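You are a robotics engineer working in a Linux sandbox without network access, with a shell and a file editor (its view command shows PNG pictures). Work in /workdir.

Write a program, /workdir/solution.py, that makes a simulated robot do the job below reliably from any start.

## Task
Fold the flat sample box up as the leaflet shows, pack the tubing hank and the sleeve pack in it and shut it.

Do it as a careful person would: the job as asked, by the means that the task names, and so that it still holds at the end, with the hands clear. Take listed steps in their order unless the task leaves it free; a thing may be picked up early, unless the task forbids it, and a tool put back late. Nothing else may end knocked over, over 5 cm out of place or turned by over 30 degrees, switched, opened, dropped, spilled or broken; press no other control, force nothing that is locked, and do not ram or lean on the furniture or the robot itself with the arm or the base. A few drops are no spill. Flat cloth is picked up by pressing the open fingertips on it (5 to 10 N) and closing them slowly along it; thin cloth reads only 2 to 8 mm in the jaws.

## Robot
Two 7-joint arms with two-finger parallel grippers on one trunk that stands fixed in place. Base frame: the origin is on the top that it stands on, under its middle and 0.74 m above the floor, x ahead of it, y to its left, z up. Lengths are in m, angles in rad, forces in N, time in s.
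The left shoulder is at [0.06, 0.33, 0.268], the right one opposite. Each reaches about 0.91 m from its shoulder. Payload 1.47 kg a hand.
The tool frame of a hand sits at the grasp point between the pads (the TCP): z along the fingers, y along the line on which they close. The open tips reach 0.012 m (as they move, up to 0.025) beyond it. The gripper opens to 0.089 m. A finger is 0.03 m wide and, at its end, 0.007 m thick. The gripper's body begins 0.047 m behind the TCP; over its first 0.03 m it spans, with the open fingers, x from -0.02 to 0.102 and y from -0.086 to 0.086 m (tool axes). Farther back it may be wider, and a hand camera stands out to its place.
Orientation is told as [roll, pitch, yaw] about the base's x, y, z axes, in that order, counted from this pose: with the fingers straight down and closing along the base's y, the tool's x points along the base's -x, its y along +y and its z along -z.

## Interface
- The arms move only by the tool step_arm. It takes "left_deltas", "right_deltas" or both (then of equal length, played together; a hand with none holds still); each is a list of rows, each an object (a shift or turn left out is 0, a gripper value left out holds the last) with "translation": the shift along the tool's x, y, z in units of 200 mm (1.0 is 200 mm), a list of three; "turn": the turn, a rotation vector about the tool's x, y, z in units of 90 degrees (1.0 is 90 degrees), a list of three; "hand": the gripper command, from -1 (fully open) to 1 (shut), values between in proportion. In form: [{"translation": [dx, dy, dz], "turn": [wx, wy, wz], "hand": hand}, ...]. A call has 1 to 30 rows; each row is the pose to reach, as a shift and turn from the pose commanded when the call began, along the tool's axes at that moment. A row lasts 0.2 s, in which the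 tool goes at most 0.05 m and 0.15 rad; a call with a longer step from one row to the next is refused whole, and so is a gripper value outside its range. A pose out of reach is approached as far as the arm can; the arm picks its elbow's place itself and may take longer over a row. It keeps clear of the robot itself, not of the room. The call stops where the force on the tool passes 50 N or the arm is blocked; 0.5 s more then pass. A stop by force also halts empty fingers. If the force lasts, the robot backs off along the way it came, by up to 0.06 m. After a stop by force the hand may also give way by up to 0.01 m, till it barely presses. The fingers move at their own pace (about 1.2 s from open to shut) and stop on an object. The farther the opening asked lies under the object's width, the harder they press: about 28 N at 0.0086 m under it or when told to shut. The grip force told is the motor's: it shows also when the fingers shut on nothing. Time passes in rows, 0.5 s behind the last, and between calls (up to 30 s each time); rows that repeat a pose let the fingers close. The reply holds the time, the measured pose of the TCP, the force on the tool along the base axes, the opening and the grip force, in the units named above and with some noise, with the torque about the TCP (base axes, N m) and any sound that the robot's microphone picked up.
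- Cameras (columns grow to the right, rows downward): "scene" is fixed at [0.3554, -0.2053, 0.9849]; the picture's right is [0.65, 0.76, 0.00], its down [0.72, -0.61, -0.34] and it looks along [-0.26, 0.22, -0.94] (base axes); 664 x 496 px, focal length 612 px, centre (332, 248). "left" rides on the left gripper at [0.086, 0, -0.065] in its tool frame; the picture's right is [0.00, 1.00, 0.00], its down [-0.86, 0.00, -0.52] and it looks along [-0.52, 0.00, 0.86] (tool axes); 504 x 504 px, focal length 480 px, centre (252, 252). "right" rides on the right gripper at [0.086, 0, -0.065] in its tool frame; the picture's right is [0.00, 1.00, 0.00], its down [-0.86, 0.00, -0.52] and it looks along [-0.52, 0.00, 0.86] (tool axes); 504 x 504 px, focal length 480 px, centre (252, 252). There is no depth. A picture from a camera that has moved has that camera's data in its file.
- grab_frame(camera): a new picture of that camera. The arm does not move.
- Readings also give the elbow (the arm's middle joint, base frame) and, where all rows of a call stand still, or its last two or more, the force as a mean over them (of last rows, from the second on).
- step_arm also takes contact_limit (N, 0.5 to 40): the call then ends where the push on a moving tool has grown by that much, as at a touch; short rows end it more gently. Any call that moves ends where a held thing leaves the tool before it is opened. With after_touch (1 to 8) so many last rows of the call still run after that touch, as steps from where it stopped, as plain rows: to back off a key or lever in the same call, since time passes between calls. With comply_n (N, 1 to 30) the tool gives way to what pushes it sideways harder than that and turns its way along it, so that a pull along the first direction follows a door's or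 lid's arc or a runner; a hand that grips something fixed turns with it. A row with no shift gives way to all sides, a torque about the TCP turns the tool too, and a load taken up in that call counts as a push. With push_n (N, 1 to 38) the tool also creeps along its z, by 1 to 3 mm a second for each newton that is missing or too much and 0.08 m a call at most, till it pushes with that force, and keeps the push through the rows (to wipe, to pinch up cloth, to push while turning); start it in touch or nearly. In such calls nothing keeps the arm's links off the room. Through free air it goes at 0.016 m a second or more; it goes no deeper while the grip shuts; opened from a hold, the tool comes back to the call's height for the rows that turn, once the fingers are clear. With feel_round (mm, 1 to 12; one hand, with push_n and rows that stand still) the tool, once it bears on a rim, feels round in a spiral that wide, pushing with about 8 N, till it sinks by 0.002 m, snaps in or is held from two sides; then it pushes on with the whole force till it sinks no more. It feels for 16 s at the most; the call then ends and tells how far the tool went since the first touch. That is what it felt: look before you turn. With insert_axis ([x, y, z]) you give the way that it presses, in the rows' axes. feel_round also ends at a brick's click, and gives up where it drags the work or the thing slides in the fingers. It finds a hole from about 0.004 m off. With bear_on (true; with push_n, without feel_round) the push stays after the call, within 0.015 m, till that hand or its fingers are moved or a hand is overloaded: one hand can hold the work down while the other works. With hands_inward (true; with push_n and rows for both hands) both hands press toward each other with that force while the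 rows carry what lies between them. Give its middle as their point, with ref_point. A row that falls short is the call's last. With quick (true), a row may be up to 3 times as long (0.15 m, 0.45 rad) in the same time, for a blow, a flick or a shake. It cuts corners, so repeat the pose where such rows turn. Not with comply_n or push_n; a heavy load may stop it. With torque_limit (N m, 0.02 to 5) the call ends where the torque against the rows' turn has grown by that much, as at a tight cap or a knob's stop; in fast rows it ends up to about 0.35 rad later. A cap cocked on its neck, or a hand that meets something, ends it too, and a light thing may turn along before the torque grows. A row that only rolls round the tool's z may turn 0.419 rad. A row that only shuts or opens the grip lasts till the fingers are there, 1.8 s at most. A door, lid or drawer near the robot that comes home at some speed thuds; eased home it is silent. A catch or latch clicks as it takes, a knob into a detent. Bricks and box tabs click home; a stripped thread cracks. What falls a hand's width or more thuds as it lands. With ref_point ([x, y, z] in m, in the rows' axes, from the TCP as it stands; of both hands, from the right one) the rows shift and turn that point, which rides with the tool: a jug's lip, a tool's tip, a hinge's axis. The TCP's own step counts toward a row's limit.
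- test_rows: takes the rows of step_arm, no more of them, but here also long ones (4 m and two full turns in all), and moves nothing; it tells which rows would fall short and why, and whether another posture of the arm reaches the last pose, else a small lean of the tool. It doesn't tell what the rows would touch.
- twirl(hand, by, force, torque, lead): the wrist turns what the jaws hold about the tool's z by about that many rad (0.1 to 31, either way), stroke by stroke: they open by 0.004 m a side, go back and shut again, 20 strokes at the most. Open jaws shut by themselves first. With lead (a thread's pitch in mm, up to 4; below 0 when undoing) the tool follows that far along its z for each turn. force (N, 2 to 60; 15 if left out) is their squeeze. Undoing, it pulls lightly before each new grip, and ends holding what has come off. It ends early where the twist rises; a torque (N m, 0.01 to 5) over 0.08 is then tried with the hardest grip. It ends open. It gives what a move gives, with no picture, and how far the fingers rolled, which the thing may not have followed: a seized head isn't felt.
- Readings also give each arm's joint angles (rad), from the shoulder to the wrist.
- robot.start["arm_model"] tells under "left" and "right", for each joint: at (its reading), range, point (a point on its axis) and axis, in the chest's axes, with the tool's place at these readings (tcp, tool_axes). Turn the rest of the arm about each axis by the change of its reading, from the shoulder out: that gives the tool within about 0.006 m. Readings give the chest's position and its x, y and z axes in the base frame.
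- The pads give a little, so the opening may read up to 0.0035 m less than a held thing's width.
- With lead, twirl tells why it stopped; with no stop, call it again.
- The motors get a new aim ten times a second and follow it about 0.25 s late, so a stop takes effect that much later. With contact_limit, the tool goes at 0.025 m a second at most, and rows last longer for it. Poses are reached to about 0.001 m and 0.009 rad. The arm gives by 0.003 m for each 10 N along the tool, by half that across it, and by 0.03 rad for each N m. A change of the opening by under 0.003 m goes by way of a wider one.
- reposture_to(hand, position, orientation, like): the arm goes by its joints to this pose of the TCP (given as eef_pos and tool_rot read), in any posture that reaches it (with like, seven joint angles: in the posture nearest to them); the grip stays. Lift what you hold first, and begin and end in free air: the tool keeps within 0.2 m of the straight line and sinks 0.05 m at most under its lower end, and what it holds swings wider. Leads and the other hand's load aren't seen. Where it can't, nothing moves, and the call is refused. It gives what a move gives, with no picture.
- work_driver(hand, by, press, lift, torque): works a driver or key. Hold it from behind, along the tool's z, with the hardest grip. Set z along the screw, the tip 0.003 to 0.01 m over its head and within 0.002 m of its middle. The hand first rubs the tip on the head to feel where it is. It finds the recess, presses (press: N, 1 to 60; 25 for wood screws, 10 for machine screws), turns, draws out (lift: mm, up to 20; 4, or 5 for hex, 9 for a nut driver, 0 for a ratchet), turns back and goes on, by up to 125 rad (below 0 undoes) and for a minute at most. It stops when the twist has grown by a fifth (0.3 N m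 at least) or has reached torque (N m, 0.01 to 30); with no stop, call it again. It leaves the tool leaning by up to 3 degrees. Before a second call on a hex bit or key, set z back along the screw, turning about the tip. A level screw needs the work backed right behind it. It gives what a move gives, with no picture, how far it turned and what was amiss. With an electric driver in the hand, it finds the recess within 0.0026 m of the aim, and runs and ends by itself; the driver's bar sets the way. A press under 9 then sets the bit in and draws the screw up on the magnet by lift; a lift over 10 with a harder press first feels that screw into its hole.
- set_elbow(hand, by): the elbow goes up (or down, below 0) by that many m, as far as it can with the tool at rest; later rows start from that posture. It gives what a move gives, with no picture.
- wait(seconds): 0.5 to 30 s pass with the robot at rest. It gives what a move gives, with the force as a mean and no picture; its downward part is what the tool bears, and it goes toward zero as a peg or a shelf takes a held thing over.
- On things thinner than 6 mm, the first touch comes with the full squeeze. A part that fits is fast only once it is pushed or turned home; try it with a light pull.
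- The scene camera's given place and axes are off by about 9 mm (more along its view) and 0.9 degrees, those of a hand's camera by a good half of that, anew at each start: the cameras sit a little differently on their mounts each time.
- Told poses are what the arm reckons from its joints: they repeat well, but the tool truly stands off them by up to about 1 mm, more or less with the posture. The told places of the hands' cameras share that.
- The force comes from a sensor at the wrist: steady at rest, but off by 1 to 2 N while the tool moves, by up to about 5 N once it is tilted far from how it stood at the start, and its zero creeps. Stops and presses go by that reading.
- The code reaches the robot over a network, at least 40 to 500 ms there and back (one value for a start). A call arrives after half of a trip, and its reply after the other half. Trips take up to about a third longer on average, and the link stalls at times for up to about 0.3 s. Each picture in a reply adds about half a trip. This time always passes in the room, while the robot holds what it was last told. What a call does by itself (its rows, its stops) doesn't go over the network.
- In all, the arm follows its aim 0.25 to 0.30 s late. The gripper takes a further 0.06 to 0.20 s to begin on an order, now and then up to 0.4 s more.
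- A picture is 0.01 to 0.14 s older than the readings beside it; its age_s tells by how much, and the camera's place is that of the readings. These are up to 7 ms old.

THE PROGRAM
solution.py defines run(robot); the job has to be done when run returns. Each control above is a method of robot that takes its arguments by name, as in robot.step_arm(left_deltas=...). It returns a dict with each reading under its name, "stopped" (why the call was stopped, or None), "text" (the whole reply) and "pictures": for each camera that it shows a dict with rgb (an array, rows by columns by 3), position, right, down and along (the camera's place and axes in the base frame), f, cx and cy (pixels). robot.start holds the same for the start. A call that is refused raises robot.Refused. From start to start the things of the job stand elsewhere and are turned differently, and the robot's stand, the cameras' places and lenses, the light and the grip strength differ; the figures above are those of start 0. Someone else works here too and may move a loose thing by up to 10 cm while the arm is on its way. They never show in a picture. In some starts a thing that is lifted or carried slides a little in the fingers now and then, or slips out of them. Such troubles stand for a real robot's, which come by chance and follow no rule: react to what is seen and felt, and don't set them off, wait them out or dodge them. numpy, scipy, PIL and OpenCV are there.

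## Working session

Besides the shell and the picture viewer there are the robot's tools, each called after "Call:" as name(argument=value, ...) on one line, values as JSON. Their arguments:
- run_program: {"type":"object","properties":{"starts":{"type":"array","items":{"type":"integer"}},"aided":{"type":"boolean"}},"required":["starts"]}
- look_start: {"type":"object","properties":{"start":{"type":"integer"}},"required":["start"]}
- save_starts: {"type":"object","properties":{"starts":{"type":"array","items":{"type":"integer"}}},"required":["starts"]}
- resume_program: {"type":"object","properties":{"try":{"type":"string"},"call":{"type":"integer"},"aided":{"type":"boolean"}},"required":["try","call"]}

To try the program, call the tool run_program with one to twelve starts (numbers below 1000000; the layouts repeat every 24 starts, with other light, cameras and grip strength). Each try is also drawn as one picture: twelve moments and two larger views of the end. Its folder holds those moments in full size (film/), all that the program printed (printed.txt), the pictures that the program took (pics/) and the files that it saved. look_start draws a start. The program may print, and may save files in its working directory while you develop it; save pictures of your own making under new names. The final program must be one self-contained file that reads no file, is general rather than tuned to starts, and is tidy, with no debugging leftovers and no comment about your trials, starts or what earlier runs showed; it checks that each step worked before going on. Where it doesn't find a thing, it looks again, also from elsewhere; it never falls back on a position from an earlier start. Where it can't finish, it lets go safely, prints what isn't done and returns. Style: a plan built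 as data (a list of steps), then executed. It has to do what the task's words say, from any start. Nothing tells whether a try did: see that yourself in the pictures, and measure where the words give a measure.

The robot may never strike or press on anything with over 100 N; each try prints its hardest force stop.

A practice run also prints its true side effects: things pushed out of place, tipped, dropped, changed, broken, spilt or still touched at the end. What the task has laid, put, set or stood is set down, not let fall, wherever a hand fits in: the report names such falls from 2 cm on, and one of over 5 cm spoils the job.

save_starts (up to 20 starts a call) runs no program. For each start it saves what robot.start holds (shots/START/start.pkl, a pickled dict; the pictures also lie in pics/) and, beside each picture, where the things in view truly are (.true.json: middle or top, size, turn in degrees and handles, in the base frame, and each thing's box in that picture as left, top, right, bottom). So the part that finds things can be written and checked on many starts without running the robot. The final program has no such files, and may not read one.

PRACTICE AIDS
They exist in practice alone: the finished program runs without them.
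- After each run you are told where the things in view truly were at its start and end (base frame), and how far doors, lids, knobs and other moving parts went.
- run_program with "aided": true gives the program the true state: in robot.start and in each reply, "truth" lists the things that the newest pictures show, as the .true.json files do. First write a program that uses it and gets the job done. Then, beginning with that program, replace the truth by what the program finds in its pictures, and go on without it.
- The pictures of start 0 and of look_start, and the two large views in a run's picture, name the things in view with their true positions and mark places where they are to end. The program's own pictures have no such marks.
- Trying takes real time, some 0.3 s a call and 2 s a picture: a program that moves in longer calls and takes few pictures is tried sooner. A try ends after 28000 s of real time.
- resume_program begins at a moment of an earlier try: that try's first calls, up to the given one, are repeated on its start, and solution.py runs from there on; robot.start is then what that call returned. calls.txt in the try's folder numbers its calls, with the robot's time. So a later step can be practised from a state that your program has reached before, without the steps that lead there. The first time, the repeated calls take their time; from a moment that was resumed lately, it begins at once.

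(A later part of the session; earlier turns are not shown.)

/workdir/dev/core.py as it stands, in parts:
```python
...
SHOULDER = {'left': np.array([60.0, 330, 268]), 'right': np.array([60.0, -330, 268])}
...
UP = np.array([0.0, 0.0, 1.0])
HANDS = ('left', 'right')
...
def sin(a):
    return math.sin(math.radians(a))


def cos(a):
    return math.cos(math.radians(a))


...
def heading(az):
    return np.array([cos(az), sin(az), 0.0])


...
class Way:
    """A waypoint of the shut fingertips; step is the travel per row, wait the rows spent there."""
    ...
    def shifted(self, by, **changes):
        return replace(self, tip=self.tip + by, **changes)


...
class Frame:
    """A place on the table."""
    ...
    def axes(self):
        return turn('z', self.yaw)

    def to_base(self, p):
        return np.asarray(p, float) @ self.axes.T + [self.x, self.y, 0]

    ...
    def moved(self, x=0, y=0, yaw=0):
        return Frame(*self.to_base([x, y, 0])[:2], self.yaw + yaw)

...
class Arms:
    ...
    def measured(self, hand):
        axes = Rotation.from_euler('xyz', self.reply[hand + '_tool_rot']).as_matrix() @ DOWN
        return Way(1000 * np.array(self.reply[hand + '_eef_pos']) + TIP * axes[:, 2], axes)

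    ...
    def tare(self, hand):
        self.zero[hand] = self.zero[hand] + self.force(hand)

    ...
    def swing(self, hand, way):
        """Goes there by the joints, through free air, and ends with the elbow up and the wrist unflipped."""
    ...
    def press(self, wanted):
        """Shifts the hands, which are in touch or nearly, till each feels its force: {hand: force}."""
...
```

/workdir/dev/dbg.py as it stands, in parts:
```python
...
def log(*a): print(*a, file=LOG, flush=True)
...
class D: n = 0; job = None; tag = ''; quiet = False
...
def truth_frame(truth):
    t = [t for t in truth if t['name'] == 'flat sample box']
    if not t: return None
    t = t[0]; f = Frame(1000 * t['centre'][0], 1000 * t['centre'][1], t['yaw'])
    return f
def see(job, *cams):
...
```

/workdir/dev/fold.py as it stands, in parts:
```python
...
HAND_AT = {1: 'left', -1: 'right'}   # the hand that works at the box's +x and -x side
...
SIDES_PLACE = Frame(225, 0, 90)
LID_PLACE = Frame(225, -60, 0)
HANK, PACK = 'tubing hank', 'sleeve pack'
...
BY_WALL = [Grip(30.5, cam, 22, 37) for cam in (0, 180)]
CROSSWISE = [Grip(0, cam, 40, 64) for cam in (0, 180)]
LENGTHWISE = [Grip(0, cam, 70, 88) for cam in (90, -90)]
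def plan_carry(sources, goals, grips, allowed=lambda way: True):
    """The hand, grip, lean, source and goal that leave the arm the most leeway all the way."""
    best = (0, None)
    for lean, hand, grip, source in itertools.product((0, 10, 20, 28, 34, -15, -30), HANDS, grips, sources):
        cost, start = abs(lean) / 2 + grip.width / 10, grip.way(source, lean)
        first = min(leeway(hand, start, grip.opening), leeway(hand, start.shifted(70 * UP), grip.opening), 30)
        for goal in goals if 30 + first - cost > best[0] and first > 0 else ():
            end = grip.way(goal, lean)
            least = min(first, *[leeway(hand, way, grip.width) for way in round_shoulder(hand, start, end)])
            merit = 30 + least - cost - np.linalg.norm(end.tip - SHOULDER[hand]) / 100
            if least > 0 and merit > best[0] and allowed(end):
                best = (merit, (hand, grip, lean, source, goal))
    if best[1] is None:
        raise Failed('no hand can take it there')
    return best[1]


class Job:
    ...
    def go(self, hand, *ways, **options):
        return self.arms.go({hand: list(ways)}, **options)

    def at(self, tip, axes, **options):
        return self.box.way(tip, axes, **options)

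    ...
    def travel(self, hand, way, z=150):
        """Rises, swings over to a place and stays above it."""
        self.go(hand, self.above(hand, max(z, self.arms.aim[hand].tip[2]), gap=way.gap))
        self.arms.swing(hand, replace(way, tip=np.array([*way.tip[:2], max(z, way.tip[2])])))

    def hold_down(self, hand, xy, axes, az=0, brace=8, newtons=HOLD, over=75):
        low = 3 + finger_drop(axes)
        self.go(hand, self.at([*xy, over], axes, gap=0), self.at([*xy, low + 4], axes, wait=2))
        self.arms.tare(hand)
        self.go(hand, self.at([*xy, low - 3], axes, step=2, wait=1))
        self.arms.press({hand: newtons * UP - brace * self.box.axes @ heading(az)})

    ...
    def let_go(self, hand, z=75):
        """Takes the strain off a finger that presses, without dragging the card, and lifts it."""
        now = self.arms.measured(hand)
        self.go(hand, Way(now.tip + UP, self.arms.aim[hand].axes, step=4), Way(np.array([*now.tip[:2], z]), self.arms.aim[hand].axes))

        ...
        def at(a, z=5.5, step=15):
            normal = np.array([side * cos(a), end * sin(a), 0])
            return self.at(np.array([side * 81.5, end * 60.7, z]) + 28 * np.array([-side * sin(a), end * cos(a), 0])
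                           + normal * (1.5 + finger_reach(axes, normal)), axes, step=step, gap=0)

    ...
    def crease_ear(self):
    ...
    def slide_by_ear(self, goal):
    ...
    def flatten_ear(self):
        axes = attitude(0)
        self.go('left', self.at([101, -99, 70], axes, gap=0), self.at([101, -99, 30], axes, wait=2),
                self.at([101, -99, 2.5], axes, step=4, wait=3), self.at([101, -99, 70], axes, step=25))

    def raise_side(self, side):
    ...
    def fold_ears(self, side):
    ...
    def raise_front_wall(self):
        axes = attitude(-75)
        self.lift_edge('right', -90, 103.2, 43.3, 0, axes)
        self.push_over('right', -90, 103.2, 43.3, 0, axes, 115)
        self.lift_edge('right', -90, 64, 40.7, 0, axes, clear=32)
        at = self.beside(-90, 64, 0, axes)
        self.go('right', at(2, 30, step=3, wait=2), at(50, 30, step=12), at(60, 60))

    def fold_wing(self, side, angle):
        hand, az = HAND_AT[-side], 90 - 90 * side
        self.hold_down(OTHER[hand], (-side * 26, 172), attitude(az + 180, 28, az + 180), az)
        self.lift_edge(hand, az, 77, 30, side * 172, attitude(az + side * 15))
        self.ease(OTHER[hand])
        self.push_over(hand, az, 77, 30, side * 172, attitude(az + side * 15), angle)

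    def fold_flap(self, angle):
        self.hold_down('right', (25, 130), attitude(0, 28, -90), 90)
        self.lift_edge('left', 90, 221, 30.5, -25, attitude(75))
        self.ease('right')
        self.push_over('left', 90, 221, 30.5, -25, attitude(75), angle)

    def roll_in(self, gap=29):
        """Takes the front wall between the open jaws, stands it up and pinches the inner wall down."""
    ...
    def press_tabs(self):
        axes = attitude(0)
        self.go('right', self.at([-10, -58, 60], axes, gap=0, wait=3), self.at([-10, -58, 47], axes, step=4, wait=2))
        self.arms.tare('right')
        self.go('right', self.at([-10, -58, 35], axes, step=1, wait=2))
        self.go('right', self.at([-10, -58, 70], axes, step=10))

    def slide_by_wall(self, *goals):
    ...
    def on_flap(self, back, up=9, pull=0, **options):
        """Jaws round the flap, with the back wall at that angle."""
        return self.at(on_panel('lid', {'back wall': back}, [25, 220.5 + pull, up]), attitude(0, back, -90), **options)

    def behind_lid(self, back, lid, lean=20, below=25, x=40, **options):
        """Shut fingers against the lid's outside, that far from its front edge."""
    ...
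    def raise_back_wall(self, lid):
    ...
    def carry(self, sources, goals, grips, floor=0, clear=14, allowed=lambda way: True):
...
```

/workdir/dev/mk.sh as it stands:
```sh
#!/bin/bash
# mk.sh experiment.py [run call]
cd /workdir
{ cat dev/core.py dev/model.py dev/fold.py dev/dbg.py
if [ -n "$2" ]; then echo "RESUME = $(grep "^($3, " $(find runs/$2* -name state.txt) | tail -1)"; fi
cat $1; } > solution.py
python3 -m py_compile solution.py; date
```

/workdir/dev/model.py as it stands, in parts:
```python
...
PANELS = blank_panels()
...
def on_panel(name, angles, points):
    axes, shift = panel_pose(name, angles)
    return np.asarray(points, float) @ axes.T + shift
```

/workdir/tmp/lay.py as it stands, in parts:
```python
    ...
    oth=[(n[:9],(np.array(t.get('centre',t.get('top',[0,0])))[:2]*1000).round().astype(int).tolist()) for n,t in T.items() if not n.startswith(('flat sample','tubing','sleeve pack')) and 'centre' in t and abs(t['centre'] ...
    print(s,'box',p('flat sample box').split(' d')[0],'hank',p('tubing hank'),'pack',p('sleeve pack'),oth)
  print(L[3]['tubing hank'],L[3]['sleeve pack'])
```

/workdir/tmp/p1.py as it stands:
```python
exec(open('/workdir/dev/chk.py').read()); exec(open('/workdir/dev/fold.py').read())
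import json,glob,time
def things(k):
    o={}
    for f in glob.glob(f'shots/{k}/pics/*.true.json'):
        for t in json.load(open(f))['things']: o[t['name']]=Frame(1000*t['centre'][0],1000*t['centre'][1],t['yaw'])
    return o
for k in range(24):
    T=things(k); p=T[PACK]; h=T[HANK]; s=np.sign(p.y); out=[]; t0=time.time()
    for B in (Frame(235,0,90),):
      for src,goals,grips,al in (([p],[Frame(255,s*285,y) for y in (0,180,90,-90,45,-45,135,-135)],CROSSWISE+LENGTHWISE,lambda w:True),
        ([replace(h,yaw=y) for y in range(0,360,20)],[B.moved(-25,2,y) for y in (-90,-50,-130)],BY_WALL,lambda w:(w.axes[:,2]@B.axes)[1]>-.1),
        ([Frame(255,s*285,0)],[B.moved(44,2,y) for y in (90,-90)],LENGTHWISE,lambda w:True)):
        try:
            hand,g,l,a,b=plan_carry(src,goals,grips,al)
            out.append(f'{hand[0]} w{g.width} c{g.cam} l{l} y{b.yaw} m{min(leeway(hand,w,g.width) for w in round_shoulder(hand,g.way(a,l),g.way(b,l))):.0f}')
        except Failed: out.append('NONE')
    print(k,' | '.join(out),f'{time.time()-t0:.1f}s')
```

```bash
cd /workdir; sed -i "s/\['things'\]: o\[t\['name'\]\]=Frame(1000\*t\['centre'\]\[0\],1000\*t\['centre'\]\[1\],t\['yaw'\])/['things']:\n            if t['name'] in (HANK,PACK): o[t['name']]=Frame(1000*t['centre'][0],1000*t['centre'][1],t['yaw'])/" tmp/p1.py; python3 tmp/p1.py
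```

```text
0 l w70 c-90 l10 y90 m32 | l w22 c0 l0 y40 m35 | r w70 c90 l-15 y0 m61 0.4s
1 l w40 c0 l10 y0 m43 | l w22 c0 l10 y40 m37 | r w70 c90 l-15 y0 m61 0.5s
2 l w40 c180 l10 y180 m11 | r w22 c180 l-15 y0 m33 | r w70 c90 l-15 y0 m61 0.6s
3 l w70 c-90 l28 y0 m41 | l w22 c0 l0 y40 m40 | r w70 c90 l-15 y0 m61 0.3s
4 l w70 c90 l10 y-90 m29 | r w22 c0 l0 y40 m31 | r w70 c90 l-15 y0 m61 0.4s
5 l w70 c-90 l20 y0 m36 | l w22 c0 l10 y40 m28 | r w70 c90 l-15 y0 m61 0.5s
6 l w40 c0 l20 y0 m55 | r w22 c0 l0 y40 m31 | r w70 c90 l-15 y0 m61 0.3s
7 l w70 c-90 l10 y90 m34 | l w22 c0 l0 y40 m31 | r w70 c90 l-15 y0 m61 0.3s
8 l w40 c180 l10 y180 m43 | r w22 c0 l20 y40 m27 | r w70 c90 l-15 y0 m61 0.5s
9 r w70 c90 l20 y-135 m31 | l w22 c0 l10 y40 m37 | r w70 c90 l-15 y0 m61 0.2s
10 r w40 c180 l10 y135 m7 | r w22 c0 l10 y40 m45 | r w70 c90 l-15 y0 m61 0.2s
11 l w40 c180 l20 y180 m52 | l w22 c0 l0 y40 m42 | r w70 c90 l-15 y0 m61 0.3s
12 l w70 c-90 l10 y90 m40 | l w22 c0 l10 y40 m39 | r w70 c90 l-15 y0 m61 0.4s
13 l w40 c0 l10 y0 m43 | r w22 c180 l-15 y0 m35 | r w70 c90 l-15 y0 m61 0.4s
14 l w40 c180 l34 y180 m43 | r w22 c0 l10 y40 m44 | r w70 c90 l-15 y0 m61 0.5s
15 l w70 c90 l20 y180 m28 | r w22 c0 l20 y40 m37 | r w70 c90 l-15 y0 m61 0.3s
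16 l w40 c180 l10 y180 m37 | r w22 c180 l-15 y0 m30 | r w70 c90 l-15 y0 m61 0.3s
17 l w40 c180 l20 y-135 m20 | r w22 c180 l-15 y0 m35 | l w70 c-90 l-15 y0 m61 0.4s
18 r w40 c180 l10 y180 m43 | r w22 c0 l10 y40 m48 | l w70 c-90 l-15 y0 m61 0.4s
19 r w70 c90 l20 y-135 m32 | r w22 c0 l20 y40 m31 | r w70 c90 l-15 y0 m61 0.3s
20 l w40 c180 l10 y180 m43 | l w22 c0 l0 y40 m33 | r w70 c90 l-15 y0 m61 0.2s
21 l w40 c0 l10 y0 m43 | r w22 c180 l-15 y0 m34 | r w70 c90 l-15 y0 m61 0.4s
22 l w40 c0 l10 y0 m26 | l w22 c0 l20 y40 m29 | r w70 c90 l-15 y0 m61 0.3s
23 l w40 c0 l10 y0 m38 | l w22 c0 l0 y40 m38 | r w70 c90 l-15 y0 m61 0.3s
```

```bash
cd /workdir; python3 - <<'E'
p='dev/fold.py'; s=open(p).read()
s=s.replace("""    for lean, hand, grip, source in itertools.product((0, 10, 20, 28, 34, -15, -30), HANDS, grips, sources):
""","""    hand = 'left' if sources[0].y > 0 else 'right'
    for lean, grip, source in itertools.product((0, 10, 20, 28, 34, -15, -30), grips, sources):
""").replace("merit = 30 + least - cost - np.linalg.norm(end.tip - SHOULDER[hand]) / 100","merit = 30 + least - cost")
open(p,'w').write(s)
E
python3 tmp/p1.py | cut -c1-100 | awk '{printf "%s%s", $0, (NR%1?" ":"\n")}' | grep -n "NONE\| m[0-9] \| m1[0-9] "
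cat > dev/x19.py <<'E'
# variant: (left wing, flap, right wing, mode)
VAR = {64: (166, 138, 166, 'plain'), 94: (153, 146, 153, 'plain'), 103: (153, 138, 128, 'funnel'), 84: (100, 172, 100, 'two'),
       99: (166, 131, 166, 'plain'), 101: (166, 172, 128, 'funnel'), 73: (115, 172, 115, 'two'), 76: (100, 150, 100, 'two')}
def truth(j, *cams):
    out = {}
    for c in cams:
        for t in j.robot.grab_frame(camera=c)['truth']: out[t['name'].replace('flat sample box ', '')] = t
        D.n += 1
    return out
def frame(t): return Frame(1000 * t['centre'][0], 1000 * t['centre'][1], t['yaw'])
def run(robot):
    j = Job(robot); j.box = truth_frame(robot.start['truth']); a = j.arms; A = attitude
    LWA, FLA, RWA, mode = VAR[round(j.box.yaw)]; log('NOTE', LWA, FLA, RWA, mode)
    T = {t['name']: t for t in robot.start['truth']}
    ext = j.box.to_base([(*p, 0) for v in PANELS.values() for p in v[3]])[:, 0].max(); SIDES_PLACE = Frame(float(np.clip(ext - 50, 240, 285)), 0, 90)
    a.swing('left', Way(np.array([330., 170, 250]), A(0))); a.swing('right', Way(np.array([330., -240, 250]), A(0)))
    T.update(truth(j, 'left', 'right', 'scene'))
    PARK = Frame(255, 290, 90)
    j.carry([frame(T[PACK])], [PARK, PARK.moved(yaw=180)], CROSSWISE + LENGTHWISE)
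    j.travel('left', Way(np.array([310., 130, 130]), A(0))); j.travel('right', Way(np.array([310., -190, 130]), A(0)))
    j.box = see(j, 'left')
    j.crease_ear(); see(j, 'left')
    j.slide_by_ear(SIDES_PLACE); j.box = see(j, 'left'); j.flatten_ear(); j.box = see(j, 'left')
    for s in (1, -1):
        j.raise_side(s); see(j, HAND_AT[s])
        j.fold_ears(s); j.box = see(j, HAND_AT[s])
        j.let_go(HAND_AT[-s], 70)
        if s > 0: j.go('right', j.at([-140, 0, 110], A(195)))
    j.go('right', j.at([-100, -150, 110], A(-90)))
    j.travel('left', j.at([5, 26, 0], A(60, 32, 60)), 110); j.hold_down('left', (5, 26), A(60, 32, 60), -90)
    j.raise_front_wall(); j.box = see(j, 'right')
    for k in range(3):
        try: j.roll_in(); break
        except Failed as e: log('NOTE', e); j.box = see(j, 'right'); j.go('right', j.at([-10, -150, 90], A(0)))
    j.box = see(j, 'right')
    j.press_tabs(); j.let_go('left', 100); j.travel('left', Way(np.array([300., 280, 160]), A(30))); j.box = see(j, 'right')
    j.slide_by_wall(Frame(285, -35, 55), LID_PLACE); j.box = see(j, 'right')
    j.travel('left', j.at([-125, 172, 0], A(165), gap=0)); j.travel('right', j.at([40, 150, 0], A(0, 28, 0), gap=0))
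    j.fold_wing(-1, LWA); see(j, 'left')
    j.let_go('right', 60); j.go('right', j.at([25, 110, 75], A(0, 28, -90))); j.travel('left', j.at([25, 275, 80], A(75)))
    j.fold_flap(FLA); see(j, 'left')
    j.let_go('right', 75); j.travel('right', j.at([130, 172, 80], A(15))); j.travel('left', j.at([-40, 180, 80], A(180, 28, 180)))
    j.fold_wing(1, RWA); j.box = see(j, 'right')
    j.let_go('left', 75)
    j.travel('right', j.at([20, -8, 0], A(-90, 20, -90), gap=0)); j.travel('left', j.on_flap(0, 60, gap=36))
    j.raise_back_wall(31 if mode == 'two' else 6)
    j.let_go('right', 75); j.box = see(j, 'right')
    def brace(x, y):
        R = A(-90, 15, -90); p = np.array([x, y - 15.5 * cos(15), 44.5 - 15.5 * sin(15)])
        j.travel('right', j.at(p, R, gap=0), 110)
        j.go('right', j.at(p + 30 * UP, R), j.at(p + 4 * UP, R, wait=2)); a.tare('right'); j.go('right', j.at(p - 2 * UP, R, step=2, wait=1))
        a.press({'right': 18 * UP - 2 * j.box.axes @ heading(90)})
    X = 0
    def push(lid, **o): return j.behind_lid(88, lid, 20 + lid / 9, 30, X, **o)
    if mode == 'two':
        j.go('left', a.aim['left'].shifted(30 * j.box.axes @ heading(90))); j.travel('left', Way(np.array([300., 280, 160]), A(30)))
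        j.go('right', j.at([-10, -60, 90], A(0)))
        j.slide_by_wall(Frame(262, -35, 45), Frame(238, 0, 90)); j.box = see(j, 'right')
        T.update(truth(j, 'scene', 'left')); B = j.box
        try:
            j.carry([replace(frame(T[HANK]), yaw=y) for y in range(0, 360, 20)], [B.moved(-25, 2, y) for y in (-90, -50, -130)], BY_WALL, 3, 52, lambda w: (w.axes[:, 2] @ B.axes)[1] > -.1)
            j.travel('right', Way(np.array([300., -220, 160]), A(0)))
            j.carry([frame(T[PACK])], [B.moved(44, 2, y) for y in (90, -90)], LENGTHWISE, 3, 52)
        except Failed as e: log('NOTE', e)
        j.box = see(j, 'left'); T.update(truth(j, 'left', 'scene'))
        b0, l0 = T['back wall']['now'], T['lid']['now']
        def wings(b, l, x, up=0, **o):
            out = {}
            for s in (1, -1):
                R = A(90 - 115 * s, 8, 90 - 90 * s); p = on_panel('lid', {'back wall': b, 'lid': l}, [s * (x + 16.8), 188, 19.5])
                out[HAND_AT[s]] = j.at(p + (up - 2) * UP, R, gap=0, **o)
            return out
        def both(*ws): a.go({h: [w[h] for w in ws] for h in HANDS})
        for h, w in wings(b0, l0, 112).items(): j.travel(h, w, 190)
        both(wings(b0, l0, 112, wait=2)); a.tare('left'); a.tare('right')
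        both(wings(b0, l0, 85, step=5), wings(b0, l0, 75.5, step=3, wait=2)); see(j, 'scene')
        both(*[wings(b, l0, 75.5, step=8) for b in np.linspace(b0, 92, 9)]); see(j, 'scene')
        both(*[wings(92, l, 75.5, step=8) for l in np.linspace(l0, 38, 6)]); see(j, 'scene')
        both(*[wings(92, l, 75.5, step=4) for l in np.linspace(38, 66, 6)]); see(j, 'scene')
        both(wings(92, 66, 82, step=2), wings(92, 66, 100, step=8), wings(92, 66, 110, 70)); j.box = see(j, 'scene') or j.box
        brace(-30, -53.3); X = 10
        j.travel('left', push(55, gap=0), 150); j.go('left', push(55), push(66, step=4)); see(j, 'right')
    else:
        if mode == 'funnel':
            R = A(0, 30, 0); p = np.array([89.4, 38, 36.75]); X = 40
            j.travel('right', j.at(p, R, gap=0), 110)
            j.go('right', j.at(p + 30 * UP, R), j.at(p + 4 * UP, R, wait=2)); a.tare('right'); j.go('right', j.at(p - 2 * UP, R, step=2, wait=1))
            a.press({'right': 22 * UP + 2 * heading(0)})
        else: brace(30, -53.3)
        j.go('left', *[j.behind_lid(t, 0, x=40 - (t - 30) * (40 - X) / 60, step=15) for t in range(30, 91, 10)])
        j.go('left', *[push(t, step=8) for t in range(5, 21, 5)], *[push(t, step=4) for t in range(25, 41, 5)]); see(j, 'right')
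        j.go('left', *[push(t, step=4) for t in range(45, 56, 5)]); see(j, 'right')
        if mode == 'funnel':
            j.let_go('right', 60); j.go('right', j.at([130, -60, 70], R)); X = 0; j.go('left', push(55, step=8)); j.box = see(j, 'right'); brace(30, -53.3)
        j.go('left', *[push(t, step=3) for t in (60, 65)]); see(j, 'right')
    j.go('left', *[push(t, step=2) for t in (70, 74)]); see(j, 'right')
    j.go('left', *[push(t, step=2, wait=1) for t in (77, 79)]); see(j, 'right')
    now = a.measured('right'); back = j.box.axes @ [0, -1, 0]
    j.go('right', Way(now.tip + 2 * UP, a.aim['right'].axes, step=3), Way(now.tip + 4 * UP + 25 * back, a.aim['right'].axes, step=8), Way(now.tip + 40 * UP + 50 * back, a.aim['right'].axes))
    j.go('left', *[push(t, step=2, wait=1) for t in (85, 88)]); see(j, 'right')
    j.let_go('left', 150); see(j, 'right'); j.robot.wait(seconds=8); D.n += 1; see(j, 'right', 'scene')
E
sh dev/mk.sh dev/x19.py
```

```text
3:2 l w40 c180 l10 y180 m11 | r w22 c180 l-15 y0 m33 | l w70 c-90 l20 y180 m36 0.2s
11:10 NONE | r w22 c0 l10 y0 m45 | l w70 c-90 l20 y180 m36 0.1s
18:17 r w40 c180 l-15 y90 m12 | l w22 c0 l20 y0 m60 | r w70 c90 l20 y0 m36 0.2s
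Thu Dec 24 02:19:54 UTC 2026
```

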